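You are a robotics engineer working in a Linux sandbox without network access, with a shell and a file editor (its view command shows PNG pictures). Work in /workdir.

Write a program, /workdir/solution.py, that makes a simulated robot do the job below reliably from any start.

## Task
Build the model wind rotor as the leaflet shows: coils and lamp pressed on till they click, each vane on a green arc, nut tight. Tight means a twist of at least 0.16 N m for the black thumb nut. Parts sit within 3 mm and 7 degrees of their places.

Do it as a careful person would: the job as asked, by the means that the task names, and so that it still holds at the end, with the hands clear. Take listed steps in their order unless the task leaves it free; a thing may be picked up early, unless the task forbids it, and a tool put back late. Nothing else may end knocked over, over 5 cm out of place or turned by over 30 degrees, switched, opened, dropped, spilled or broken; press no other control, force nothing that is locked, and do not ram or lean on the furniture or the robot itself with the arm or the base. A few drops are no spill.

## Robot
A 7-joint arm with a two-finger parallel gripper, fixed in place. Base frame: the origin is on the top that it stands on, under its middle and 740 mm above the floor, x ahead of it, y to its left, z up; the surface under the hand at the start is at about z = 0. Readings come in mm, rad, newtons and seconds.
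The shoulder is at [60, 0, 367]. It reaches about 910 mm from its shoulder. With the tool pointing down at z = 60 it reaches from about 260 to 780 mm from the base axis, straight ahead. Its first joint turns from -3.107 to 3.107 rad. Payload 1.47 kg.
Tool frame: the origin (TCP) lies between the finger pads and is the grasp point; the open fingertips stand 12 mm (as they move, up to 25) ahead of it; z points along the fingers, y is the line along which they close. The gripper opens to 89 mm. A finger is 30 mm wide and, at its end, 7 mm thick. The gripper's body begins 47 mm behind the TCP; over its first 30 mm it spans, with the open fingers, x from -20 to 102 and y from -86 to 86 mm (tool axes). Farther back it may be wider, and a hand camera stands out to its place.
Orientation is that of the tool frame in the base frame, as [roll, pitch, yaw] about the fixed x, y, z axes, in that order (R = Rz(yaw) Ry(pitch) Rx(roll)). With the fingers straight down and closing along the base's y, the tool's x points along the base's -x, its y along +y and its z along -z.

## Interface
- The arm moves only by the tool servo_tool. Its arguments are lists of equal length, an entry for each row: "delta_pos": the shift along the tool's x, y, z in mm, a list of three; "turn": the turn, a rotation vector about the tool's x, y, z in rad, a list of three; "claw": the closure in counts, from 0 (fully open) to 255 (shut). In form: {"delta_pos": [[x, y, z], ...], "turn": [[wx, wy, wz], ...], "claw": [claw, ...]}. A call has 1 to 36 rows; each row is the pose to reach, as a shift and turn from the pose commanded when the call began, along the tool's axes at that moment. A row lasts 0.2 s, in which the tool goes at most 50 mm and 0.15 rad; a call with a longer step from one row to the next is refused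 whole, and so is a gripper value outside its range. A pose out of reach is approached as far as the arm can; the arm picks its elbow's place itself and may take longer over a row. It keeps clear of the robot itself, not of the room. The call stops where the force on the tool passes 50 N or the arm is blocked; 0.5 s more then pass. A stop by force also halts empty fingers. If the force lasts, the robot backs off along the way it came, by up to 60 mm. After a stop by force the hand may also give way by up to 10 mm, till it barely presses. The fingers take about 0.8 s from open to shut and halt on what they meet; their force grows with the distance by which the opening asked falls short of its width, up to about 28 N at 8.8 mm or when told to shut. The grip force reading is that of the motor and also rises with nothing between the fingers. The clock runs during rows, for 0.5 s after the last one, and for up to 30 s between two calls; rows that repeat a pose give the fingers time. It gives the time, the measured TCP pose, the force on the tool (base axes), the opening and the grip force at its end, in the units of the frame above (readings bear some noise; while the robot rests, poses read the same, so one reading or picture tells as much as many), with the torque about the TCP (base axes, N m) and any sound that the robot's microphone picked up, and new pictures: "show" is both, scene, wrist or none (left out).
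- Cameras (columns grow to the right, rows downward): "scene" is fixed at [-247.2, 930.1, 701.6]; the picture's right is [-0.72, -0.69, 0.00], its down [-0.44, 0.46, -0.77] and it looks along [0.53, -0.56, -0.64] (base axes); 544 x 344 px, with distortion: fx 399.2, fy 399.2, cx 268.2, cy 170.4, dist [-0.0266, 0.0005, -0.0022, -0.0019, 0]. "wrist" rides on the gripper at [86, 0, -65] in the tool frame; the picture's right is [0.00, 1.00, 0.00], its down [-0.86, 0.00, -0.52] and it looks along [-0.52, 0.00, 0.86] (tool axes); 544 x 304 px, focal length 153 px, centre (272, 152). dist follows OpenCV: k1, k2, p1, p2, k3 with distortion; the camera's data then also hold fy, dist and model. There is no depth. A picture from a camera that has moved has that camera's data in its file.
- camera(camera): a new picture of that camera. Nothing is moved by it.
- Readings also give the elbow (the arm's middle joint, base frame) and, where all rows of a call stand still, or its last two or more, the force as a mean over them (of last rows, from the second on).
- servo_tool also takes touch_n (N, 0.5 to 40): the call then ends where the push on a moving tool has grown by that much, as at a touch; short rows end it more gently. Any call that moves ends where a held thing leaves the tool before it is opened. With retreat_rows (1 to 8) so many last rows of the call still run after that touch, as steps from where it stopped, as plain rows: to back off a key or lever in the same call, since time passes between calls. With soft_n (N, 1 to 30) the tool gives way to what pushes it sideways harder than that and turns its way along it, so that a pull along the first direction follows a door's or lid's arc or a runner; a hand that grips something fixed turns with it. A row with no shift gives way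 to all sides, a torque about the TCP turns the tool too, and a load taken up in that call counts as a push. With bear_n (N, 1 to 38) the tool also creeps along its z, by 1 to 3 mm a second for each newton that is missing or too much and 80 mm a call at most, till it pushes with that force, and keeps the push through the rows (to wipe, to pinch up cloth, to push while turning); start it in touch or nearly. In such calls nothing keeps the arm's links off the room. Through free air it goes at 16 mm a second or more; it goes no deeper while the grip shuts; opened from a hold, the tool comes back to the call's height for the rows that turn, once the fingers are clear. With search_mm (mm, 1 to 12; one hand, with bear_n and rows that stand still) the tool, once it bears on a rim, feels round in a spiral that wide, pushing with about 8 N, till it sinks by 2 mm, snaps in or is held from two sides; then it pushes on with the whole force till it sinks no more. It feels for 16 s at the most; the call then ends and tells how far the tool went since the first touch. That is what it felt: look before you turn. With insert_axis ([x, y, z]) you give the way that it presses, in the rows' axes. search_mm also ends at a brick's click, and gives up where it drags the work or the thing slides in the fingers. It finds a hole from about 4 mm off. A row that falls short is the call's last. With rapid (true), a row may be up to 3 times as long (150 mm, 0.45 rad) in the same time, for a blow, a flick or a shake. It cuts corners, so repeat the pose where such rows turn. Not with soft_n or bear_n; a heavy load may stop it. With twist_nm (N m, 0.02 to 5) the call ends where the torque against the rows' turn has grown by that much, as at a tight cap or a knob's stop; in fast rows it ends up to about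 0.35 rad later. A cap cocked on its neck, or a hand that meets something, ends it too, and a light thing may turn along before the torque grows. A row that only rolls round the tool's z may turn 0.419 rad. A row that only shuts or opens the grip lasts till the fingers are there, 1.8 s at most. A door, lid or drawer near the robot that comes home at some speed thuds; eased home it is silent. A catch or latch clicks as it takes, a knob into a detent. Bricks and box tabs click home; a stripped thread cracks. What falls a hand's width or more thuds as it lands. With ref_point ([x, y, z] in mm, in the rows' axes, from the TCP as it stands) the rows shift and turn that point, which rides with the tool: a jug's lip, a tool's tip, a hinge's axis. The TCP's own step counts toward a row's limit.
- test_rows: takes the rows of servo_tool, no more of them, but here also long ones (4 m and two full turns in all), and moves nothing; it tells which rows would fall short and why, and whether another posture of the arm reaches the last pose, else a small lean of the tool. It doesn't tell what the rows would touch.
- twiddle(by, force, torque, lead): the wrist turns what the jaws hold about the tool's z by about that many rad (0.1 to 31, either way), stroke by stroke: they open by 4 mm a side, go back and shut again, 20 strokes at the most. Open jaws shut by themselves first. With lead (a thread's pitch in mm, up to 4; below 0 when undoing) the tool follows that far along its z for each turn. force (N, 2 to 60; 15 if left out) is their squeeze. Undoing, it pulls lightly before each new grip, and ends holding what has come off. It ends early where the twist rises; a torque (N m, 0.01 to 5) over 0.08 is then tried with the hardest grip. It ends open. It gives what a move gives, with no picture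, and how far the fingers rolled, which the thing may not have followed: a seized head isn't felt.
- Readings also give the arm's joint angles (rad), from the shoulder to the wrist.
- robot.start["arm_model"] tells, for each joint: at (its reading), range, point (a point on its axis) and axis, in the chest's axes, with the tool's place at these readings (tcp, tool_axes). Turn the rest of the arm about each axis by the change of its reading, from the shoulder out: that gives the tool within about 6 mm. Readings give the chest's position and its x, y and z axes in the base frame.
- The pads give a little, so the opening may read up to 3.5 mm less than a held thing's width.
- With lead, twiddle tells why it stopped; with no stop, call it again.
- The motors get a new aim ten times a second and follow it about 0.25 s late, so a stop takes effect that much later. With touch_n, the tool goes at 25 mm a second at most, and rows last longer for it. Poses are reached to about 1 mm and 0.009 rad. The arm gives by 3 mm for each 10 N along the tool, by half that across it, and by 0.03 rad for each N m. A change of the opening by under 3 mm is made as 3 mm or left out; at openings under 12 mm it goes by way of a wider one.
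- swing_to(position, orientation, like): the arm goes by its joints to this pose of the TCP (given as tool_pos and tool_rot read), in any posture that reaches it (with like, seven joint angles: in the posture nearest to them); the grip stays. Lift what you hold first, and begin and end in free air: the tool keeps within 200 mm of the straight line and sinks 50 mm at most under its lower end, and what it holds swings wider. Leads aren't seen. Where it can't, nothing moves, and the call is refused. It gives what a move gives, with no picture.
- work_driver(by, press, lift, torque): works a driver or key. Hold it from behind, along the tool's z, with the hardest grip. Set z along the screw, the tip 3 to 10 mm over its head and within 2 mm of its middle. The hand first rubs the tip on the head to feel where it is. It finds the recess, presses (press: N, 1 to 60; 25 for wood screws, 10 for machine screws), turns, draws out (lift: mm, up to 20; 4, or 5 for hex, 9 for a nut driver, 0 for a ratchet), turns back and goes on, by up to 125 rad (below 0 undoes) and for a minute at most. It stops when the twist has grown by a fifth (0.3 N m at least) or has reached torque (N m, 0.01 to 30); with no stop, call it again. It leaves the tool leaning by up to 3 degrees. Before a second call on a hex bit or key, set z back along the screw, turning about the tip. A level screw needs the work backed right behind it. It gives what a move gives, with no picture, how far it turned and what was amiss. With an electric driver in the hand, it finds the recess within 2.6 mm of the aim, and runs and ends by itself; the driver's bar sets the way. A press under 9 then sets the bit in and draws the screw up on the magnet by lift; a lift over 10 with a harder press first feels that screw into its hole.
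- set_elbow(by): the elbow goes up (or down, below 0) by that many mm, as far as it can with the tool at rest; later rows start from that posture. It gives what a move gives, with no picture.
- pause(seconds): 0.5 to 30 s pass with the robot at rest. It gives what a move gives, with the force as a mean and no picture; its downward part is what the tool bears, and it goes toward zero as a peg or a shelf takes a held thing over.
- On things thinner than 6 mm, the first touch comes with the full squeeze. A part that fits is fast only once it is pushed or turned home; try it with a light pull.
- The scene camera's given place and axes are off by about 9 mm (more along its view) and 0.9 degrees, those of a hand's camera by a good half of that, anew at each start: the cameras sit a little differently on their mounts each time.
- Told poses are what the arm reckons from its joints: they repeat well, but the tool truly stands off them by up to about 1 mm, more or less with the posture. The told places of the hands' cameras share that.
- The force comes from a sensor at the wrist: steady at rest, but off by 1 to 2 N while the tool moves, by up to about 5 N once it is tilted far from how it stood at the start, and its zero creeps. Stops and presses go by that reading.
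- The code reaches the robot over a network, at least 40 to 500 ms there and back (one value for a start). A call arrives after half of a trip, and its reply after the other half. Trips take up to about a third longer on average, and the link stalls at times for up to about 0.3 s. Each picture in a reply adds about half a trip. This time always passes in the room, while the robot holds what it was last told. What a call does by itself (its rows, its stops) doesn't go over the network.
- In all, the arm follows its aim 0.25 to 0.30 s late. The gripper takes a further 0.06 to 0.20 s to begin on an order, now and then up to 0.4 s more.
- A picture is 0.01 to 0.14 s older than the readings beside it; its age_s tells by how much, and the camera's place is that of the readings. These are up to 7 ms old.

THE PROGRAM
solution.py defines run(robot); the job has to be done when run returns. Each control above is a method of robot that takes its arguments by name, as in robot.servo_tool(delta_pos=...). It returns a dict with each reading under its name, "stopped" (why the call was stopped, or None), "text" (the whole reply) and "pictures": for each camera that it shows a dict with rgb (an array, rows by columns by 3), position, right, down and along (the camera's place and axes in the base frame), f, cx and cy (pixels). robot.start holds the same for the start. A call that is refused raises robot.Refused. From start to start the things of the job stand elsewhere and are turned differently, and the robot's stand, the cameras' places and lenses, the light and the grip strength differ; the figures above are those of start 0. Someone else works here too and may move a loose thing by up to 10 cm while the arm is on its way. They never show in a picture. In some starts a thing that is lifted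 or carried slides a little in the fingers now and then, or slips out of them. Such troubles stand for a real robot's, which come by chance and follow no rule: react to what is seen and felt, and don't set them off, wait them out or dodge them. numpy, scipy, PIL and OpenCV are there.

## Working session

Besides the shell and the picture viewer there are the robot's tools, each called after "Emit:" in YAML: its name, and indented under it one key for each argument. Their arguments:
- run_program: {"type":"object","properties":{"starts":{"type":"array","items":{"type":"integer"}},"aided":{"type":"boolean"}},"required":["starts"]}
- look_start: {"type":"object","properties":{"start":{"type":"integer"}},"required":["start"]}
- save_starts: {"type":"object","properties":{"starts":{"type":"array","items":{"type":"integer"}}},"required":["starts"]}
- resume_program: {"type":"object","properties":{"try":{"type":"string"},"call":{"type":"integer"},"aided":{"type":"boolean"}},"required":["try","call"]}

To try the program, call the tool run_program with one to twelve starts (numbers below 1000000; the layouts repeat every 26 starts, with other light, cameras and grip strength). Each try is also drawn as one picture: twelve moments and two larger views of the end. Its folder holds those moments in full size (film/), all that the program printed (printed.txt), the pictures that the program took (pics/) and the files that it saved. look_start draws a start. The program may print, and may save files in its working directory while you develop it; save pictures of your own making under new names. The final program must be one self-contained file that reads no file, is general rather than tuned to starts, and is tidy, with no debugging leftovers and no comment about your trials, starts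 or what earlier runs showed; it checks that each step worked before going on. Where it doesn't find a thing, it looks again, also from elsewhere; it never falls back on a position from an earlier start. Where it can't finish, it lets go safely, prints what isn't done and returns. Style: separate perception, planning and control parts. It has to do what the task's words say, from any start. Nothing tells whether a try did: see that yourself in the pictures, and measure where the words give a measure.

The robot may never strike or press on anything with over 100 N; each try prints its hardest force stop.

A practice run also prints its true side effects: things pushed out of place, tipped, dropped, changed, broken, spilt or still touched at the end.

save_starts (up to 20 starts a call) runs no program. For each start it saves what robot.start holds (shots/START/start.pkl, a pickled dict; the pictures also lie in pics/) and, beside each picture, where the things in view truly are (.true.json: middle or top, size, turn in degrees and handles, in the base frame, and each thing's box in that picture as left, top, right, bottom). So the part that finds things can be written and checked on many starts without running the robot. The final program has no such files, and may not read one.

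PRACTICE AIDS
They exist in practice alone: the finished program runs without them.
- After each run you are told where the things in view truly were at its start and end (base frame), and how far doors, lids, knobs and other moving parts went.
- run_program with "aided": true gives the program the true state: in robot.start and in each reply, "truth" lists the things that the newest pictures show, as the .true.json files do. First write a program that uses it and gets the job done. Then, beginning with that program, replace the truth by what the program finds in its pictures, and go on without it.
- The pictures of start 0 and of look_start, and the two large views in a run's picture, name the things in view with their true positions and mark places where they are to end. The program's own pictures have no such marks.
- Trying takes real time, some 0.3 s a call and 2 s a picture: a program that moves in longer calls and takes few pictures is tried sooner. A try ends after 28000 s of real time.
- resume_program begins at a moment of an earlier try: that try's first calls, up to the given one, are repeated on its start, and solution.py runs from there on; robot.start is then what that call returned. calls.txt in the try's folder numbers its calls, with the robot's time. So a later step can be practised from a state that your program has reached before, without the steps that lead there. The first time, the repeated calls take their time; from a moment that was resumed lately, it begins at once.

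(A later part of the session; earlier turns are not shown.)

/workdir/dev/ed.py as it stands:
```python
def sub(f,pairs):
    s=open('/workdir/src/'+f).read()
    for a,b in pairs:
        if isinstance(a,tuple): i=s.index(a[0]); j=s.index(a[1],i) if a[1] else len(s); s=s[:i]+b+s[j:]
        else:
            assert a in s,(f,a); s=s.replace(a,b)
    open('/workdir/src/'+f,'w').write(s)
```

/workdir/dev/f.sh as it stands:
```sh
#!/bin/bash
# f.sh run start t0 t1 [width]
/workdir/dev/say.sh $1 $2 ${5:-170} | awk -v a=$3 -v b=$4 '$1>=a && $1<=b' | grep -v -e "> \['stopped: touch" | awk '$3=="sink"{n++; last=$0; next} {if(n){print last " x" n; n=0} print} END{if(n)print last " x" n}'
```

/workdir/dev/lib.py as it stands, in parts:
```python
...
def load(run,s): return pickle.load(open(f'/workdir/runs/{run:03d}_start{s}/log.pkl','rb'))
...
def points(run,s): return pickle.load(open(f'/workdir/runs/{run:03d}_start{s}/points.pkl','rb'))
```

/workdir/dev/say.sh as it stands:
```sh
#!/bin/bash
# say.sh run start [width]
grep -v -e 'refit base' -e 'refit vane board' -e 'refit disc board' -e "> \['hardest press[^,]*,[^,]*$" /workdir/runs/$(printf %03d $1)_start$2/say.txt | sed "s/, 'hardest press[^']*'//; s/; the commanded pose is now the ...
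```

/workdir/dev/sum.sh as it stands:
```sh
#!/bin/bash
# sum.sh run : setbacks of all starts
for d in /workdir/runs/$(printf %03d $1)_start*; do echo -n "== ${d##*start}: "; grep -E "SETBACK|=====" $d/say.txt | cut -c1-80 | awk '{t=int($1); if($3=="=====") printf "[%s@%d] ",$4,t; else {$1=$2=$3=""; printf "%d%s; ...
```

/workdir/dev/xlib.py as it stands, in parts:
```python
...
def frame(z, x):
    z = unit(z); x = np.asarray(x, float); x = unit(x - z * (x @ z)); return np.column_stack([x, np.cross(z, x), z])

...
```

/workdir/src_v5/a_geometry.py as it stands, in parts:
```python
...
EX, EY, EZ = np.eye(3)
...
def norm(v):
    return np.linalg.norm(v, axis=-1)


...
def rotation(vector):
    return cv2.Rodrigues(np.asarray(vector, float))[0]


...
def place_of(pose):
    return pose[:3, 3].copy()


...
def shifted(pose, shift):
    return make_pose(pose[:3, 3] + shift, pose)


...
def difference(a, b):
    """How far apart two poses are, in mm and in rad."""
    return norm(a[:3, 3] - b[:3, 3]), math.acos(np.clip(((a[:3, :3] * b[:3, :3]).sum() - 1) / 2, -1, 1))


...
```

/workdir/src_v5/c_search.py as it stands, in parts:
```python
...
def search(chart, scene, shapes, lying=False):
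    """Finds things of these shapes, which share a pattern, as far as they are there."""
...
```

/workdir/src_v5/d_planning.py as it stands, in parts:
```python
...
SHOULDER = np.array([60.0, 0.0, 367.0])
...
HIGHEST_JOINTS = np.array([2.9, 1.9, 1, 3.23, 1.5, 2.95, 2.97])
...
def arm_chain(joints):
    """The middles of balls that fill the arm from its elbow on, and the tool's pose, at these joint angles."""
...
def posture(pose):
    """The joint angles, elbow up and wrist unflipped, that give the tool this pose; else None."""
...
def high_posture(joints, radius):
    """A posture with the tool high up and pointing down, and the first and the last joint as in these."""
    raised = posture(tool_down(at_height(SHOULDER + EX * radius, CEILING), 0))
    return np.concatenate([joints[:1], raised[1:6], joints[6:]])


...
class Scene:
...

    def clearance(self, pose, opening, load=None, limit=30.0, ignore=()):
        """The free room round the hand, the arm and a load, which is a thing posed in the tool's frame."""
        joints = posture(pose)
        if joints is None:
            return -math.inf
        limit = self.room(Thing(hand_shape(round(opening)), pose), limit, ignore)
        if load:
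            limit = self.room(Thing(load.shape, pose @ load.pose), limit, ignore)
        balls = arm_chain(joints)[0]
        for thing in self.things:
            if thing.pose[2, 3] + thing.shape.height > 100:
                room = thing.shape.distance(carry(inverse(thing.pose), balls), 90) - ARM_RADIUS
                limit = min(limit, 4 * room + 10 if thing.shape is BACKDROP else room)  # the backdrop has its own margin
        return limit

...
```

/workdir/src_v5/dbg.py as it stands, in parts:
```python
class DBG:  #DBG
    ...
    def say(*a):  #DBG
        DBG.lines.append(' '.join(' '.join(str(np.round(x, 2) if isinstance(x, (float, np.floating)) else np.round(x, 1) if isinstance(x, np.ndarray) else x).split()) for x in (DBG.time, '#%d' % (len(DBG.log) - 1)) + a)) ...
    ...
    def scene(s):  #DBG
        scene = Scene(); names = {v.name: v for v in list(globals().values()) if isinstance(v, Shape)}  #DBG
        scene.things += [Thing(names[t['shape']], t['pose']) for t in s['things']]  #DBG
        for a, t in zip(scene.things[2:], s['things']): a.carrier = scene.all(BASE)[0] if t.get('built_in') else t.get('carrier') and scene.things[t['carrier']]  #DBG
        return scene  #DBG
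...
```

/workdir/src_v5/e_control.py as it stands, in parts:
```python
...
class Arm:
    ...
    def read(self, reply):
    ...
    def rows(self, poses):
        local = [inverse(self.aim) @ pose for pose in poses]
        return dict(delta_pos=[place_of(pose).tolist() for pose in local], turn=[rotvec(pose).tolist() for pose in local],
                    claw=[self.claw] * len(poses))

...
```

```bash
cd /workdir; dev/sum.sh 25 | sed 's/\[[0-9-]*@[0-9]*\] \(\[[0-9-]*@[0-9]*\] \)*\(\[[0-9-]*@[0-9]*\]\)/\2/g' | cut -c1-700; grep -H -E "stopped: (force|the force)|passed|blocked" runs/025_*/say.txt | cut -c1-260; grep -H -E " turned | pull " runs/025_*/say.txt | cut -c1-150; cat dev/moves.py
```

```text
== 103: [1@113] 238 a part slipped out of fingers; [17@1828] 
== 79: [17@1684] 
== 85: [17@1841] 
== 87: [5@510] 543 a part slipped out of fingers; 594 fingers missed coil; 627 fingers met something on their way to coil; 662 fingers met something on their way to coil; [11@1236] 1282 a part slipped out of fingers; [12@1407] 1463 arm was stopped on its way; [17@2156] 
== 88: [5@428] 458 fingers missed coil; [17@1593] 
== 89: [11@896] 954 a part was not where it had been; [12@1065] 1099 there is no way to vane's place; 1115 there is no way to vane's place; 1124 there is no way to vane's place; [17@1721] 
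== 90: [1@184] 243 a part slipped out of fingers; [13@1292] 1486 a part was not where it had been; [17@1942] 
== 91: [12@984] 1065 a part was not where it had been; [13@1158] 1359 vane didn't go into plate; 1470 vane didn't go into plate; [17@1931] 
runs/025_start89/say.txt:693.9 #69 > ['the tool went since the first touch: [4.2, -3.4, 0.8]', 'stopped in row 2: the force on the tool passed its limit at 50 N (the readings are from after the stop); the commanded pose is now the measured one']
runs/025_start90/say.txt:161.9 #22 > ['stopped in row 1: the force on the tool passed its limit at 57 N (the readings are from after the stop); the commanded pose is now the measured one']
runs/025_start103/say.txt:1262.1 #113 turned 90.0 90.03 [0. 0.8 0.1]
# moves.py run start name... : when the named things moved
import pickle,sys,numpy as np
L=pickle.load(open(f'/workdir/runs/{int(sys.argv[1]):03d}_start{sys.argv[2]}/log.pkl','rb'))
for key in sys.argv[3:]:
    last={}
    for i,l in enumerate(L):
        for t in l['truth'] or []:
            if key in t['name']:
                v=np.r_[t['centre'],t['yaw'],t['tilt']]; n=t['name']
                if n not in last or abs(v-last[n][0]).max()>0.6: print(n,'|',last.get(n,[0,''])[1],'->',i,l['tag'],l['step'],v); last[n]=[v,i]
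                last[n][1]=i
```

View /workdir/runs/025_start90/film.png

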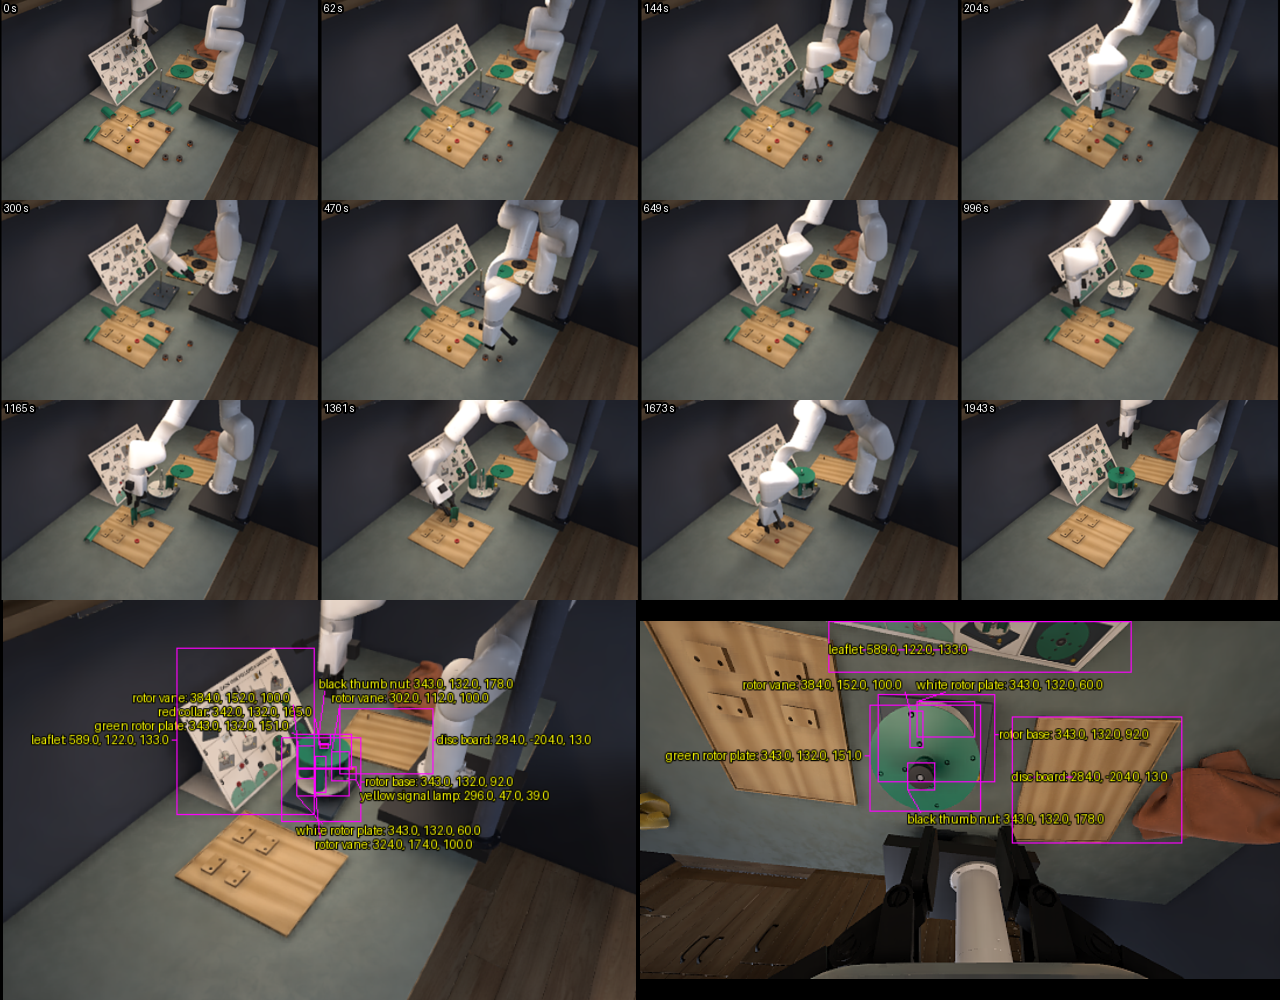

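```bash
cd /workdir && dev/f.sh 25 90 125 185 190; echo; dev/f.sh 25 89 670 725 190; echo; dev/f.sh 25 89 1085 1150 260
```

```text
143 #21 inspect vane -> vane 0.77 [231.8 182.5 10.4] [-0.4 -0.8 0.2]  ERR[-0.2 -0.5 0.4] yaw 0.5 tilt 90
153 #22 pre 0.82 ERR[-0.1 -0.4 0.4] yaw 0.5 tilt 90 [0.9 0 0 3.1 0.5 -0 -1.1] cost 1.26 1.25
161 #22 > ['stopped in row 1: the force on the tool passed its limit at 57 N (the readings are from after the stop)']
161 #22 gripped 43.6 [-0.4 0.7 -2.5] [0.8 0.4 1.8]
165 #22 swing refused it found no way there; nothing moved [-0.4 0.5 1.3 2.8 2 -0.5 -2.6] [1 0.1 0 2.7 0 0.3 0.3]
169 #22 swing refused it found no way there; nothing moved [0.3 0.7 1 2.3 2.2 -0.7 -1.8] [1.4 0.4 0 2.3 0 0.5 1.5]
175 #23 load [56, 56, 0, 0] [0 0 -0] [-0 0 -0] ERR[-0.6 0.4 1.5] yaw 0.7 tilt 91
180 #23 sink -8 False [-0.7 0.4 4.4] [-0.1 0.1 1 ] x1
184 #23 ===== 1 lamp

681 #69 sink -1.5 False [-0.4 -0.7 20 ] [1 -0.2 -1 ] x2
693 #69 > ['went: [4.2, -3.4, 0.8]', 'stopped in row 2: the force on the tool passed its limit at 50 N (the readings are from after the stop)']
693 #69 search [3.7 -3.6 1.5] [3.6 3.4 3.1]
705 #71 track base 0.49 0.61 [0.6 0.6 0 ] ERR[-0.1 0.2 0.5] yaw -0.4 tilt 0
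705 #71 refit magnet disc 0.52 0.79 [-0.3 -1.1 -0 ] -1.7 ERR[-0.6 0.7 0 ] yaw 1.0 tilt 0
705 #71 review 0.68 [-0.2 0.2 2.1] -0.25 ERR[-0.6 0.7 0 ] yaw 1.0 tilt 0
705 #71 ===== 9 spacer tube
715 #73 inspect spacer tube -> spacer tube 0.63 [98.2 -487.2 41.5] [0.2 -0.2 -0 ] level ERR[0.2 0.8 0.5] tilt 0
723 #74 pre 0.7 ERR[0.3 0.9 0.5] tilt 0 [-1.5 0.9 -0 1.4 0.1 1.5 0 ] cost 0.0 0.0

1086 #111 gripped 43.7 [0.3 -0.1 0.5] [0.1 0.4 -0.1]
1096 #111 swing refused it found no way there; nothing moved [1.6 1.1 -2.2 2.8 -1.7 -1.2 1.4] [-0 -0.2 0 2.4 0.2 0.8 0 ]
1099 #111 swing refused it found no way there; nothing moved [0.9 0.9 -1.6 1.9 -2.1 -1.4 2.4] [-0.1 0.5 0 1.7 0.4 1.3 0.3]
1099 #111 row 10, 11, 12 (row 10: joint 6, 7 at its end (1 is at the shoulder); short by 8.0 mm and 0.052 rad; another posture of the arm reaches the last pose) [-0.1 0.5 0 1.7 0.4 1.3 0.3]
1099 #111 SETBACK there is no way to the vane's place
1101 #111 swing refused it found no way there; nothing moved [0.9 0.8 -1.5 1.9 -2.1 -1.4 2.4] [0 -0 0 2.3 0.1 0.8 1.1]
1101 #111 row 6, 7 (row 6: joint 6, 7 at its end (1 is at the shoulder); short by 6.0 mm and 0.087 rad; another posture of the arm reaches the last pose) [0 -0 0 2.3 0.1 0.8 1.1]
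1101 #111 swing refused it found no way there; nothing moved [0.9 0.8 -1.5 1.9 -2.1 -1.4 2.4] [0.1 0.1 0 2.4 0 0.6 1.7]
1101 #111 row 7, 8, 9, 10, 11 (row 7: joint 6, 7 at its end (1 is at the shoulder); short by 14.0 mm and 0.14 rad; another posture of the arm reaches the last pose) [0.1 0.1 0 2.4 0 0.6 1.7]
1101 #111 swing refused it found no way there; nothing moved [0.9 0.8 -1.5 1.9 -2.1 -1.4 2.4] [0.1 0.1 0 2.5 0 0.6 1.1]
1101 #111 row 9 (row 9: joint 6, 7 at its end (1 is at the shoulder); short by 16.0 mm and 0.087 rad; another posture of the arm reaches the last pose) [0.1 0.1 0 2.5 0 0.6 1.1]
1101 #111 swing refused it found no way there; nothing moved [0.9 0.8 -1.5 1.9 -2.1 -1.4 2.4] [0.1 0 0 2.5 0 0.6 0.6]
1103 #112 swing refused it found no way there; nothing moved [1 1 -1.4 2.1 -2 -1.2 2.7] [0.1 0.2 0 2.3 -0 0.6 2.2]
1103 #112 row 4, 5, 6, 7, 8, 9, 10 (row 4: joint 6, 7 at its end (1 is at the shoulder); short by 8.0 mm and 0.192 rad; another posture of the arm reaches the last pose) [0.1 0.2 0 2.3 -0 0.6 2.2]
1103 #112 swing refused it found no way there; nothing moved [1 1 -1.4 2.1 -2 -1.2 2.7] [0.1 0.2 0 2.3 0 0.7 2.7]
1103 #112 row 3, 4, 5, 6, 7, 8, 9, 10, 11, 12 (row 3: joint 6, 7 at its end (1 is at the shoulder); short by 3.0 mm and 0.07 rad; another posture of the arm reaches the last pose) [0.1 0.2 0 2.3 0 0.7 2.7]
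1103 #112 swing refused it found no way there; nothing moved [1 1 -1.4 2.1 -2 -1.2 2.7] [-0.1 0.1 0 2.5 -0 0.6 -1.1]
1109 #113 load [68, 68, 0, 0] [-0 -0 0] [0 0 0] ERR[-0.5 -0.1 0.2] yaw 0.8 tilt 125
1109 #113 swing refused it found no way there; nothing moved [0.7 0.8 -1.1 1.9 -2.3 -1 1.2] [-0.1 0.6 0 1.7 0.3 1.2 -0.3]
1115 #113 swing refused it found no way there; nothing moved [-0.1 1.4 0 0.5 -2.9 -1.7 3 ] [-0.1 1.1 0 1 0.5 1.8 0.6]
1115 #113 row 1, 2, 3, 4, 5, 6, 7, 8, 9, 10, 11, 12 (row 1: joint 6 at its end (1 is at the shoulder); short by 8.0 mm and 0.087 rad; another posture of the arm reaches the last pose) [-0.1 1.1 0 1 0.5 1.8 0.6]
1115 #113 SETBACK there is no way to the vane's place
1116 #113 swing refused it found no way there; nothing moved [-0.1 1.4 0 0.5 -2.9 -1.7 3 ] [-0 0.5 0 1.9 0.1 1 1 ]
1116 #113 row 4, 5, 6, 7, 8 (row 4: joint 6, 7 at its end (1 is at the shoulder); short by 3.0 mm and 0.14 rad; another posture of the arm reaches the last pose) [-0 0.5 0 1.9 0.1 1 1 ]
1116 #113 swing refused it found no way there; nothing moved [-0.1 1.4 0 0.5 -2.9 -1.7 3 ] [0 0.4 0 1.9 0.1 1 0.7]
1116 #113 row 5, 6, 7 (row 5: joint 6, 7 at its end (1 is at the shoulder); short by 3.0 mm and 0.07 rad; another posture of the arm reaches the last pose) [0 0.4 0 1.9 0.1 1 0.7]
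1116 #113 swing refused it found no way there; nothing moved [-0.1 1.4 0 0.5 -2.9 -1.7 3 ] [0.1 0.2 0 2.2 -0 0.7 1.1]
1116 #113 row 9, 10, 11, 12 (row 9: joint 6, 7 at its end (1 is at the shoulder); short by 5.0 mm and 0.105 rad; another posture of the arm reaches the last pose) [0.1 0.2 0 2.2 -0 0.7 1.1]
1116 #113 swing refused it found no way there; nothing moved [-0.1 1.4 0 0.5 -2.9 -1.7 3 ] [-0 0.5 0 1.9 0.1 1 1.2]
1116 #113 row 3, 4, 5, 6, 7, 8, 9 (row 3: joint 6, 7 at its end (1 is at the shoulder); short by 3.0 mm and 0.087 rad; another posture of the arm reaches the last pose) [-0 0.5 0 1.9 0.1 1 1.2]
1119 #114 swing refused it found no way there; nothing moved [0.7 0.9 -1 1.7 -2.3 -1.1 3.1] [0.1 0.3 0 2.1 -0 0.7 2.2]
1119 #114 row 3, 4, 5, 6, 7, 8, 9, 10 (row 3: joint 6, 7 at its end (1 is at the shoulder); short by 8.0 mm and 0.192 rad; another posture of the arm reaches the last pose) [0.1 0.3 0 2.1 -0 0.7 2.2]
1119 #114 swing refused it found no way there; nothing moved [0.7 0.9 -1 1.7 -2.3 -1.1 3.1] [0.1 0.4 0 2 0 0.7 2.7]
1119 #114 row 2, 3, 4, 5, 6, 7, 8, 9, 10, 11, 12 (row 2: joint 6, 7 at its end (1 is at the shoulder); short by 2.0 mm and 0.052 rad; another posture of the arm reaches the last pose) [0.1 0.4 0 2 0 0.7 2.7]
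1119 #114 swing refused it found no way there; nothing moved [0.7 0.9 -1 1.7 -2.3 -1.1 3.1] [-0.1 0.2 0 2.2 0 0.7 -1.1]
1124 #115 load [71, 71, 0, 0] [0 0 0] [-0 -0 -0] ERR[-1 -0.8 1.1] yaw 1.2 tilt 125
1124 #115 swing refused it found no way there; nothing moved [0.4 0.8 -0.7 1.6 -2.6 -1 1.6] [-0.1 0.7 0 1.6 0.3 1.2 -0.3]
1124 #115 row 10, 11 (row 10: joint 6 at its end (1 is at the shoulder); short by 6.0 mm and 0.105 rad; another posture of the arm reaches the last pose) [-0.1 0.7 0 1.6 0.3 1.2 -0.3]
1124 #115 SETBACK there is no way to the vane's place
1127 #115 swing refused it found no way there; nothing moved [0.4 0.8 -0.7 1.6 -2.6 -1 1.6] [-0 0.2 0 2.2 -0 0.7 0.3]
1131 #115 swing refused it found no way there; nothing moved [0.6 0.9 -1 1.6 -2.3 -1.1 2.8] [0 0.2 0 2.2 0 0.7 1.7]
1131 #115 row 4, 5, 6, 7, 8 (row 4: joint 6, 7 at its end (1 is at the shoulder); short by 3.0 mm and 0.105 rad; another posture of the arm reaches the last pose) [0 0.2 0 2.2 0 0.7 1.7]
1131 #115 swing refused it found no way there; nothing moved [0.6 0.9 -1 1.6 -2.3 -1.1 2.8] [0 0.2 0 2.3 -0 0.6 1.1]
1131 #115 row 4, 5 (row 4: joint 6, 7 at its end (1 is at the shoulder); short by 2.0 mm and 0.052 rad; another posture of the arm reaches the last pose) [0 0.2 0 2.3 -0 0.6 1.1]
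1131 #115 swing refused it found no way there; nothing moved [0.6 0.9 -1 1.6 -2.3 -1.1 2.8] [0 0.3 0 2.2 -0 0.7 2.2]
1131 #115 row 4, 5, 6, 7, 8, 9, 10, 11 (row 4: joint 6, 7 at its end (1 is at the shoulder); short by 4.0 mm and 0.122 rad; another posture of the arm reaches the last pose) [0 0.3 0 2.2 -0 0.7 2.2]
1132 #116 swing refused it found no way there; nothing moved [0.7 0.9 -1.1 1.8 -2.2 -1.1 3 ] [0 0.3 0 2.2 -0 0.7 2.2]
1132 #116 row 3, 4, 5, 6, 7, 8, 9, 10 (row 3: joint 6, 7 at its end (1 is at the shoulder); short by 6.0 mm and 0.122 rad; another posture of the arm reaches the last pose) [0 0.3 0 2.2 -0 0.7 2.2]
1132 #116 swing refused it found no way there; nothing moved [0.7 0.9 -1.1 1.8 -2.2 -1.1 3 ] [-0 0.3 0 2.1 0 0.7 2.7]
1132 #116 row 3, 4, 5, 6, 7, 8, 9, 10, 11, 12 (row 3: joint 6, 7 at its end (1 is at the shoulder); short by 7.0 mm and 0.175 rad; another posture of the arm reaches the last pose) [-0 0.3 0 2.1 0 0.7 2.7]
1132 #116 swing refused it found no way there; nothing moved [0.7 0.9 -1.1 1.8 -2.2 -1.1 3 ] [-0.1 0.2 0 2.3 0 0.6 -1.1]
1138 #117 load [67, 67, 0, 0] [-0 0 -0] [-0 0 0] ERR[-0.5 -0.4 0.4] yaw 1.1 tilt 125
1138 #117 swing refused it found no way there; nothing moved [0.4 0.8 -0.8 1.7 -2.5 -1 1.5] [0.2 0.3 0 2.6 -0.1 -0.1 -0.6]
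1142 #117 swing refused it found no way there; nothing moved [0.4 0.5 -0.4 2.2 -2.1 -0.2 1.4] [0.6 0.5 0 2.9 -0.2 -0.8 -0.1]
1147 #118 load [64, 64, 0, 0] [0 0 0] [-0 0 -0] ERR[-1.5 -0.4 0.6] yaw -0.0 tilt 91
```

```bash
cd /workdir && dev/f.sh 25 91 1230 1560 150; python3 dev/moves.py 25 85 "rotor base"; python3 dev/moves.py 25 103 "rotor base"
```

```text
1231 #124 load [66, 66, 0, 0] [0 0 -0] [-0 0 0] ERR[-0.9 0.1 0.3] yaw 3.2 tilt 178
1231 #124 refit holes 0.67 0.69 [0.3 -0.1 -0 ] -0.0 
1235 #124 sink -2 True [0.3 0.5 1 ] [-0.8 -0.8 5.2] x2
1247 #126 inspect vane -> vane 0.73 [345.5 385.2 57.3] [-0.5 0.3 -0 ] level ERR[0.5 -0.8 0.3] yaw 0.3 tilt 180
1251 #127 pre 0.57 ERR[0.5 -0.9 0.3] yaw -0.2 tilt 180 [1 0.4 -0 2 -0.1 0.9 -0.4] cost 0.0 0.0
1258 #127 gripped 19.4 [0.5 -0.1 -0.6] [-0.3 0.7 2.6]
1269 #128 load [22, 30, 0, 0] [0 0 -6] [-0 -0 -0] ERR[0.9 2.4 1.6] yaw -0.6 tilt 178
1269 #128 refit white plate 0.49 0.67 [-0.4 0.7 0 ] 1.59 ERR[0.5 -0.4 0 ] yaw 1.1 tilt 0
1359 #128 sink -2 False [0.6 -0.7 5 ] [-0.4 0.7 2.7] x34
1359 #128 SETBACK the vane didn't go into the plate
1365 #130 refit white plate 0.53 0.67 [0.7 0.8 0 ] 2.18 ERR[-0.5 -0.5 0 ] yaw 1.3 tilt 0
1365 #130 load [10, 10, 0, 0] [0 -0 0] [0 -0 -0] ERR[0.8 2.2 6.8] yaw -1.0 tilt 169
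1378 #131 load [1, 6, 0, 0] [0 0 0] [-0 -0 -0] ERR[2.6 1.9 6.1] yaw -0.9 tilt 176
1378 #131 refit white plate 0.57 0.7 [0.4 0.1 0 ] -2.38 ERR[-0.1 -0.5 0 ] yaw -1.1 tilt 0
1470 #131 sink -2 False [0.9 -1.2 10.2] [-0.1 0.9 2.6] x34
1470 #131 SETBACK the vane didn't go into the plate
1475 #133 refit white plate 0.66 0.66 [-0.3 0 0 ] 0.52 ERR[-0.3 -0.6 0 ] yaw 0.3 tilt 0
1475 #133 load [6, 6, 0, 0] [0 -0 -0] [0 0 -0] ERR[1.4 3.2 5.7] yaw -1.1 tilt 168
1490 #134 load [4, 4, 0, 0] [-0 0 -0] [-0 -0 -0] ERR[3.8 1.3 6.1] yaw -0.9 tilt 175
1490 #134 refit holes 0.66 0.77 [0.4 0.3 0 ] -0.0 
1559 #134 sink -2 False [-0.1 -0.9 10.3] [0.2 0.9 1.8] x24
rotor base |  -> 0 sweep -1 [ 300.   86.   92. -109.    0.]
rotor base | 35 -> 36 review 3 [ 300.   85.   92. -109.    0.]
rotor base | 37 -> 38 inspect 4 [ 297.   84.   92. -109.    0.]
rotor base | 43 -> 44 inspect 5 [ 292.   82.   92. -109.    0.]
rotor base | 59 -> 60 review 7 [ 291.   83.   92. -109.    0.]
rotor base |  -> 0 sweep -1 [ 266. -157.   92.  -93.    0.]
rotor base | 29 -> 30 refresh 1 [ 265. -157.   92.  -94.    0.]
rotor base | 48 -> 49 review 3 [ 265. -156.   92.  -94.    0.]
rotor base | 50 -> 51 inspect 4 [ 260. -155.   92.  -95.    0.]
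rotor base | 133 -> 134 review 14 [ 258. -155.   92.  -96.    0.]
```

```bash
cd /workdir && dev/f.sh 25 89 1066 1090 160; dev/f.sh 25 89 1147 1200 120 | head -8; echo; dev/f.sh 25 87 525 720 170; echo; dev/f.sh 25 88 428 495 170; echo; dev/f.sh 25 87 1445 1475 200; echo;  dev/f.sh 25 91 1559 1640 130
```

```text
1073 #110 inspect vane -> vane 0.88 [412.3 7.8 17.5] [-0.3 0 -1.1]  ERR[-0.7 0.8 -0.5] yaw -0.1 tilt 90
1077 #111 pre 0.67 ERR[-0.7 0.8 -0.3] yaw -0.0 tilt 90 [-0.4 0.6 0.4 3 0.2 -1.1 -0.5] cost 0.91 0.78
1084 #111 touched [-0.5 -0.7 -0.9] [0.2 0.5 0.2]
1086 #111 gripped 43.7 [0.3 -0.1 0.5] [0.1 0.4 -0.1]
1147 #118 load [64, 64, 0, 0] [0 0 0] [-0 0 -0] ERR[-1.5 -0.4 0.6] yaw -0.0 tilt 91
1152 #118 sink -8 False [-0.3 -0 0.5] [-0.3 -0.1 0.9] x1
1168 #120 inspect vane -> vane 0.83 [364.9 245.5 10.1] [-0.1 0.5 0.5]  ERR[-0.1 0.5 0.1] yaw 0.1 tilt 90
1175 #121 pre 0.69 ERR[-0.2 0.4 0.2] yaw 0.0 tilt 90 [0.4 0.8 0 2.9 -0.3 -1.3 -0.1] cost 0.57 0.5
1182 #121 touched [0.5 -0.3 -1.1] [-0.4 0.2 0.3]
1184 #121 gripped 43.7 [0.1 -0.5 0 ] [-0.4 0.1 0.3]
1196 #122 load [65, 65, 0, 0] [0 0 0] [0 -0 -0] ERR[0.3 0.3 0.5] yaw -3.3 tilt 179
1196 #122 refit holes 0.61 0.61 [-0.3 0.6 -0 ] 0.0 

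530 #46 pre 0.61 ERR[-0.7 -0 -0 ] tilt 0 [1.1 0.4 0 2.2 0.3 0.8 0.4] cost 0.0 0.0
539 #46 gripped 23.9 [0.1 -0.3 -0.5] [0.1 0.2 0.3]
543 #46 > ['stopped: the held thing left the tool']
543 #46 SETBACK a part slipped out of the fingers
552 #48 round vane 2 0.27 [1.2 -5.4 7.7] ERR[-13.6 6.1 12.7] yaw 0.1 tilt 90
552 #48 round vane 1 0.84 [-0.4 2 -4.8] ERR[-1 1.6 -2.6] yaw 0.1 tilt 90
562 #51 candidates [(([338., 300., 19]), L, (0.5)), (([252., 57., 35]), L, (0.46)), (([341., 299., 15]), U, (0.46)), (([341., 299., 15]), U, (0.46)), (([408., 320., 19]),
575 #53 inspect coil -> coil 0.49 [340.9 297.3 12.1] [2.9 -2.4 -6.8]  ERR[-2.1 -0.7 -8.9] tilt 121
575 #53 round vane 1 0.82 [-0.2 1.3 -3.2] ERR[-0.8 1 -1 ] yaw 0.1 tilt 90
582 #54 pre 0.48 ERR[-1.4 -0.9 -6.6] tilt 121 [0.8 0.5 0 2.1 -0.1 0.9 -0.1] cost 1.25 1.25
593 #54 gripped 18.1 [-0.3 0.4 -1.6] [-2.5 0.7 2.2]
594 #54 SETBACK the fingers missed the coil
603 #56 track vane board 0.19 0.71 [5.4 -0.5 -0 ] 
603 #56 round vane 2 0.83 [0.1 1.1 -4.2] ERR[-0.8 1.3 -2 ] yaw 0.2 tilt 90
603 #56 round vane 2 0.81 [-5.2 -3.8 -1.2] ERR[-1 -0.2 -0.9] yaw -0.4 tilt 90
603 #56 round coil 2 0.49 [0.2 0.3 2.3] ERR[10.7 5.4 -2.3] tilt 90
616 #58 inspect coil -> coil 0.5 [355 295 22.9] [6.2 -2.4 3.5]  ERR[17 3 3.9] tilt 90
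622 #59 pre 0.34 ERR[16.9 3.1 3.4] tilt 90 [0.9 0.4 0 2.2 -0.3 0.8 -0.5] cost 0.78 0.78
627 #59 touched [0.2 -0.2 12.8] [-0.5 0.3 1.2]
627 #59 SETBACK the fingers met something on their way to the coil
648 #63 inspect coil -> coil 0.51 [347.1 295.5 27.4] [-6.9 -1.8 5.4]  ERR[9.1 3.5 8.4] tilt 90
648 #63 round vane 1 0.82 [0.4 -2.2 2.1] ERR[-0.2 -1.3 2.8] yaw 1.1 tilt 90
655 #64 pre 0.35 ERR[9.6 3.4 9 ] tilt 90 [1.1 0.3 -0.3 2.7 -0.3 -0.2 -0.5] cost 0.43 0.19
662 #64 touched [-3.9 0.4 15.6] [0.1 0.2 0.1]
662 #64 SETBACK the fingers met something on their way to the coil
670 #66 round coil 2 0.49 [-1.2 -0.3 8.1] ERR[7.5 3.1 17.1] tilt 90
679 #68 inspect coil -> coil 0.66 [337.8 292.2 16.2] [-8.6 -2.9 -19.8]  ERR[-1.2 0.2 -2.8] tilt 90
686 #69 pre 0.67 ERR[-0.5 0.3 0.1] tilt 90 [0.9 0.3 0 2.5 -0.8 0.4 -1 ] cost 1.0 1.0
697 #69 gripped 24.8 [-0.3 0.6 -2.2] [0.5 -0.3 2.6]
708 #70 load [44, 48, 0, 0] [-2 -0 -0.1] [-0 0 -0] ERR[0.2 -0 -0.3] tilt 92
714 #70 sink -8 False [0.2 0.1 -1.8] [-0.2 0 -0.2] x1

428 #43 ===== 5 coil
443 #45 inspect coil -> coil 0.79 [226.8 559.4 15 ] [0.4 -0.2 -0 ] level ERR[-0.2 0.4 -0 ] tilt 0
449 #46 pre 0.68 ERR[-0.2 0.3 -0 ] tilt 0 [1.3 1 0 1.2 -0.1 1.3 -0.2] cost 0.0 0.0
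457 #46 gripped 0.0 [0.1 0.2 -0.3] [-0.1 -0.7 0.1]
458 #46 SETBACK the fingers missed the coil
466 #48 track vane board 0.3 0.78 [12.3 2.4 -0 ] 
466 #48 round bearing 2 0.02 [-2.5 -1.2 -0 ] ERR[7 0.9 -0.5] tilt 0
466 #48 round coil 2 0.24 [0.4 7.3 -0 ] ERR[24.7 65.2 -0 ] tilt 0
466 #48 round collar 2 0.38 [-4.1 -2.6 0 ] ERR[6.5 -0.8 -0.5] tilt 0
475 #51 candidates [(([211., 502., 15]), U, (0.77)), (([211., 502., 15]), U, (0.77)), (([213., 505., 19]), L, (0.48)), (([214., 505., 19]), L, (0.47)), (([342., 525., 19]
484 #53 inspect coil -> coil 0.78 [211.5 502.4 15 ] [0 -0 0] level ERR[-0.5 0.4 -0 ] tilt 0
484 #53 round collar 2 0.27 [-3.1 -2.4 -0 ] ERR[7.5 -0.6 -0.5] tilt 0
489 #54 pre 0.63 ERR[-0.4 0.4 -0 ] tilt 0 [1.2 1 0 1.2 0.2 1.5 0.3] cost 0.2 0.2

1463 #132 > ["out of reach, approached as far as the arm can: row 15 (row 15: the arm would meet the robot's body; short by 4.0 mm and 0.0 rad)"]
1463 #132 STOPPED False [70.2 351.7 107.7] [-0 0.7 0.7] [0 0.7 -0.7] [70 351.8 45 ] [0 0.4 -0.4] arm 14
1463 #132 SETBACK the arm was stopped on its way
1474 #132 swing refused it found no way there; nothing moved [1.9 -0.6 -0.1 2.8 2.1 -0.3 -1.9] [1.5 -0.4 0 2.9 0.1 0.3 -1.2]
1474 #132 row 9 (row 9: joint 1, 7 at its end (1 is at the shoulder); short by 5.0 mm and 0.07 rad; another posture of the arm reaches the last pose) [1.5 -0.4 0 2.9 0.1 0.3 -1.2]
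1474 #132 swing refused it found no way there; nothing moved [1.9 -0.6 -0.1 2.8 2.1 -0.3 -1.9] [1.5 -0.4 0 2.9 0.1 0.3 -1 ]

1570 #134 sink -2 False [3.4 0.7 5.4] [0 0.9 1.5] x5
1578 #136 inspect vane -> vane 0.68 [344.6 503.6 57.3] [-1.6 -1.5 -0 ] level ERR[0.6 -0.4 0.3] yaw -0.0 tilt 180
1584 #137 pre 0.65 ERR[0.7 -0.5 0.3] yaw -0.2 tilt 180 [1 0.5 0 2 0.2 0.5 -0.7] cost 0.0 0.0
1590 #137 gripped 19.4 [0 -0.1 -0.3] [0.3 0.8 1.7]
1601 #138 load [15, 15, 0, 0] [0 0 0] [0 -0 0] ERR[1.1 -0.2 0.7] yaw 0.6 tilt 179
1601 #138 refit white plate 0.66 0.66 [0 0 0] -0.48 ERR[0 -0.6 0 ] yaw -0.7 tilt 0
1605 #138 sink -2 False [0.1 -0.4 0.4] [0.1 0.9 2.5] x1
1613 #140 refit white plate 0.6 0.68 [-0.5 -0.4 0 ] -2.56 ERR[0.5 -0.8 0 ] yaw -2.1 tilt 0
1613 #140 review 0.63 [0.9 -0.2 -2.6] 2.71 ERR[-0.7 -1 0 ] yaw -2.1 tilt 180
1613 #140 ===== 14 green plate
1624 #142 inspect green plate -> green plate 0.81 [390.9 -109.5 15 ] [-0.2 0.5 -0 ] level ERR[-0.1 0.5 -0 ] yaw 0.0 tilt 0
1629 #143 pre 0.77 ERR[-0.1 0.4 -0 ] yaw 0.0 tilt 0 [-0.3 0.3 -0 2.5 -0.1 0.5 -0.2] cost 0.33 0.33
1635 #143 gripped 28.1 [-0.2 -0.1 0.4] [0.1 0.6 1.7]
```

```bash
cd /workdir && cat > dev/flips.py <<'E'
# postures at grasps/placings and whether the elbow drifted afterwards
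exec(open('/workdir/dev/lib.py').read()); import re
HIGHEST_JOINTS[3]=3.4; rows=[]
for d in sorted(glob.glob('/workdir/runs/0[2-9]*_start*')):
    run,s=int(d.split('/')[-1][:3]),d.split('start')[1]
    if run<int(sys.argv[1]): continue
    try: lines=open(d+'/say.txt').read().split('\n'); L=load(run,s)
    except Exception: continue
    for i,e in enumerate(L):
        if e['tag'] not in('pre','over'): continue
        q=posture(shifted(e['pose'],-EZ*(46 if e['tag']=='pre' else 16)))
        if q is None or abs(e['q']-q).max()>1.2: continue
        mine=[l for l in lines if ' #%d '%i in l]
        bad=[l for l in mine if 'swing refused' in l]; f=any('passed its limit' in l for l in mine); b=any("robot's body" in l for l in mine)
        if q[3]>2.93 or bad: rows.append((q[3],q[5],q[4],f'{run}:{s}:{i}',(re.search(r'\[.*?\]',bad[0])[0] if bad else '')+' FORCE'*f+' BODY'*b))
for r in sorted(rows): print('%.2f %.1f %.1f'%r[:3],*(r[3:] if r[4] else []),end='\n' if r[4] else ' | ')
E
export OMP_NUM_THREADS=1; timeout 500 python3 dev/flips.py 20
```

```text
1.46 1.4 0.1 21:51:30 [ 0.7 0.1 0.1 2.6 0. -0.1 0.7]
1.71 1.5 0.4 23:103:173 [ 0.8 0.1 0.1 2.6 1. -0. -1.2]
1.82 -1.0 1.2 25:79:104 [ 1.4 0.9 0. 1.9 1.4 -0.9 -0.7]
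1.87 0.8 -1.0 23:78:27 [ 0.5 -0. 0. 2.7 -0.6 -0.1 -0.3]
1.89 -0.7 1.1 22:56:136 [ 0.7 0.7 -0.1 2. 1.3 -0.6 -0.9]
1.89 -1.0 1.0 23:79:134 [ 1.4 0.8 0. 2.1 1.2 -0.9 -0.3]
1.94 -0.7 1.0 20:18:100 [ 1.4 0.7 -0. 2. 1.4 -0.6 -0.4]
2.26 0.8 0.7 23:80:98 [0.7 0.3 0. 2.5 0.9 0.1 0.3]
2.33 0.8 0.8 22:54:113 [0.7 0.3 0. 2.5 1. 0. 0.2]
2.38 0.7 1.0 23:80:108 [ 0.9 0.3 0. 2.6 1.1 -0. 0.1]
2.39 0.8 0.3 23:103:121 [ 0.7 0.1 0.1 2.7 0.8 0.1 -0.1]
2.49 -0.9 0.7 20:15:78 [ 1.4 0.2 -0.1 2.6 1.3 -0.6 -0.6]
2.64 -1.0 0.9 20:21:86 [ 1.6 0.2 0.1 2.8 1.5 -0.8 -0.2]
2.71 -1.3 0.6 25:87:132 [ 1.9 -0.6 -0.1 2.8 2.1 -0.3 -1.9] BODY
2.72 -1.1 -0.8 23:82:88 [-0.9 0.4 0. 2.9 -1.1 -0.8 -0. ]
2.83 -0.7 -1.0 22:52:274 [ 0. 0.3 0. 3. -1.5 -0.6 -0.2]
2.88 -1.2 0.6 23:103:125 [ 1. 0.5 -0.2 3. 0.5 -1. -2.8]
2.90 -1.2 0.0 25:89:111 [ 1.6 1.1 -2.2 2.8 -1.7 -1.2 1.4]
2.93 0.5 -0.5 | 2.93 0.5 -0.5 | 2.93 0.5 -0.5 | 2.93 0.8 0.0 | 2.93 0.8 -0.0 | 2.94 0.5 -0.5 | 2.94 -0.6 -0.6 | 2.94 0.4 -0.6 | 2.94 0.7 -0.5 | 2.94 0.3 0.5 | 2.94 0.6 0.4 | 2.94 0.6 -0.3 | 2.95 0.5 0.4 | 2.95 0.8 0.0 | 2.95 0.6 -0.4 | 2.95 0.6 -0.4 | 2.95 0.8 0.0 | 2.95 0.6 -0.4 | 2.95 0.6 -0.4 | 2.95 0.8 -0.0 | 2.96 0.6 -0.4 | 2.96 0.5 0.1 | 2.96 0.8 -0.0 | 2.96 0.5 0.4 | 2.96 0.5 0.1 | 2.96 0.7 0.1 | 2.97 0.8 -0.0 | 2.97 0.8 -0.0 | 2.97 0.8 0.0 | 2.97 0.5 -0.4 | 2.97 0.8 0.0 | 2.98 0.8 -0.0 | 2.98 0.8 0.0 | 2.99 0.8 -0.0 | 3.00 0.6 1.0 | 3.00 0.7 -0.2 | 3.00 -0.6 -0.7 | 3.02 0.6 0.0 | 3.03 0.7 0.3 | 3.03 0.8 0.4 | 3.05 -0.3 -0.0 25:90:22 [-0.4 0.5 1.3 2.8 2. -0.5 -2.6] FORCE
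3.05 -0.2 0.0 | 3.09 0.8 -0.4 | 
```

```bash
cd /workdir && cat > /tmp/e5.py <<'E'
exec(open('/workdir/dev/ed.py').read())
sub('d_planning.py',[('''limit=30.0, ignore=()):
        """The free room round the hand, the arm and a load, which is a thing posed in the tool's frame."""
        joints = posture(pose)
''','''limit=30.0, ignore=(), joints=None):
        """The free room round the hand, the arm and a load, which is a thing posed in the tool's frame."""
        joints = posture(pose) if joints is None else joints
''')])
E
python3 /tmp/e5.py; cat > /tmp/t2.py <<'E'
exec(open('/workdir/dev/lib.py').read())
L=load(25,89); sc=DBG.scene(points(25,89)[12])
for i in 112,113,114,115: print(difference(arm_chain(L[i]['q'])[1],L[i]['pose']),place_of(L[i]['pose']))
for q in [[1.6,1.1,-2.2,2.8,-1.7,-1.2,1.4],[0.9,0.8,-1.5,1.9,-2.1,-1.4,2.4],[-.1,1.4,0,.5,-2.9,-1.7,3],[-.4,.5,1.3,2.8,2,-.5,-2.6],[1.9,-.6,-.1,2.8,2.1,-.3,-1.9]]+[L[i]['q'] for i in (112,113,114)]:
    q=np.array(q); T=arm_chain(q)[1]; u=posture(T); print(place_of(T),u)
    if u is None: continue
    for g in [u,high_posture(u,380)]:
        way=np.linspace(q,g,9); print('   ',[int(arm_chain(x)[1][2,3]) for x in way],[int(sc.clearance(arm_chain(x)[1],44,None,30,(),x)) for x in way])
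def self_gap(q):
    b=arm_chain(q)[0][8:]; up=rotation(EZ*q[0])@rotation(EY*q[1])@EZ
    return int(min(norm(b-(SHOULDER+up*t)).min() for t in range(0,200,20))),int(min(norm(b-(SHOULDER-EZ*t)).min() for t in range(0,260,20)))
for run,s,i in (25,89,111),(25,90,22),(25,87,132),(25,89,121),(23,103,125),(22,52,274),(23,82,88):
    e=load(run,s)[i]; q=posture(shifted(e['pose'],-EZ*46)); print(run,s,i,q,self_gap(q))
E
export OMP_NUM_THREADS=1; timeout 300 python3 /tmp/t2.py; dev/f.sh 23 81 450 460 220
```

```text
(np.float64(0.40087851402618163), 0.0023020199093481872) [449.1  31.  169.8]
(np.float64(0.41943126098288913), 0.0022404692605716356) [465.9 -23.4 170. ]
(np.float64(0.7190124730606932), 0.001399304272503323) [511.4  30.6 170.1]
(np.float64(0.7783188912460501), 0.0017760619548686137) [527.7 -24.  170. ]
[384.07  16.83 280.98] [ 0.05 -0.88  0.    3.11 -0.05  0.33 -0.2 ]
    [280, 215, 163, 137, 141, 169, 210, 251, 281] [30, 30, 30, 30, 30, 30, 30, 30, 30]
    [280, 230, 183, 149, 136, 147, 184, 243, 310] [30, 30, 30, 30, 30, 30, 30, 30, 30]
[474.34  19.87 292.18] [-0.05 -0.19  0.    2.38  0.27  0.89 -0.04]
    [292, 279, 296, 319, 330, 322, 304, 291, 292] [30, 30, 30, 30, 30, 30, 30, 30, 30]
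    [292, 277, 292, 315, 330, 331, 321, 311, 310] [30, 30, 30, 30, 30, 30, 30, 30, 30]
[534.84   8.9  146.27] [-0.09  0.61  0.    1.73  0.25  1.28 -0.24]
    [146, 150, 199, 255, 276, 249, 190, 141, 146] [30, 30, 30, 30, 30, -24, -14, 30, 30]
    [146, 189, 275, 373, 444, 465, 431, 367, 310] [30, 30, 30, 30, 30, 30, 30, 30, 30]
[220.38 121.91  84.95] [ 0.68 -0.13  0.    3.15  0.15  0.16 -0.9 ]
    [84, 72, 67, 66, 69, 73, 78, 82, 84] [24, 30, 30, 30, 28, 25, 23, 21, 18]
    [84, 80, 93, 119, 153, 190, 228, 267, 310] [24, 30, 30, 30, 30, 30, 30, 30, 30]
[ 98.31 349.57 306.72] [ 1.51 -0.83  0.    3.15  0.22  0.02 -0.18]
    [306, 320, 332, 341, 345, 344, 336, 324, 306] [1, 20, 30, 30, 30, 30, 30, 29, 27]
    [306, 343, 371, 385, 383, 367, 345, 323, 310] [1, 17, 30, 30, 30, 30, 30, 30, 30]
[449.5   31.02 169.74] [ 0.08  0.03  0.    2.53 -0.    0.59  0.58]
    [169, 139, 130, 135, 142, 148, 152, 159, 169] [30, 30, 30, 30, 30, 30, 30, 30, 30]
    [169, 150, 162, 190, 220, 245, 265, 286, 310] [30, 30, 30, 30, 30, 30, 30, 30, 30]
[465.96 -23.57 169.62] [-0.06  0.07  0.    2.47  0.    0.6  -1.14]
    [169, 154, 162, 177, 188, 190, 183, 174, 169] [30, 30, 30, 30, 30, 30, 30, 30, 30]
    [169, 171, 204, 247, 281, 299, 304, 305, 310] [30, 30, 30, 30, 30, 30, 30, 30, 30]
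[511.94  30.26 169.77] [0.07 0.2  0.   2.3  0.   0.64 0.56]
    [169, 161, 177, 199, 213, 212, 198, 180, 169] [30, 30, 30, 30, 30, 30, 30, 30, 30]
    [169, 184, 230, 282, 319, 332, 327, 316, 310] [30, 30, 30, 30, 30, 30, 30, 30, 30]
25 89 111 [ 0.03  0.84  0.    2.9   0.   -1.21 -0.24] (190, 124)
25 90 22 [ 0.69  0.37  0.    3.05 -0.   -0.29 -0.75] (155, 136)
25 87 132 [ 1.1   1.    0.    2.71  0.55 -1.26  0.63] (217, 140)
25 89 121 [ 0.45  1.03  0.    2.74 -0.3  -1.38 -0.13] (217, 140)
23 103 125 [ 0.77  0.74  0.    2.88  0.55 -1.16 -2.8 ] (181, 133)
22 52 274 [ 0.1   0.8   0.    2.83 -0.98 -0.75 -0.74] (218, 154)
23 82 88 [-0.79  0.92  0.    2.72 -0.81 -1.06 -0.4 ] (240, 167)
458 #45 > ["out of reach, approached as far as the arm can: row 12 (row 12: the arm would meet the robot's body; short by 4.0 mm and 0.0 rad)"]
458 #45 STOPPED False [31.6 243.4 80.6] [-0 0.8 -0.5] [-0 -0.5 -0.8] [31.9 242.7 76.4] [0.6 0.4 -0.3] h-robot' 2.3
458 #45 SETBACK the arm was stopped on its way
```

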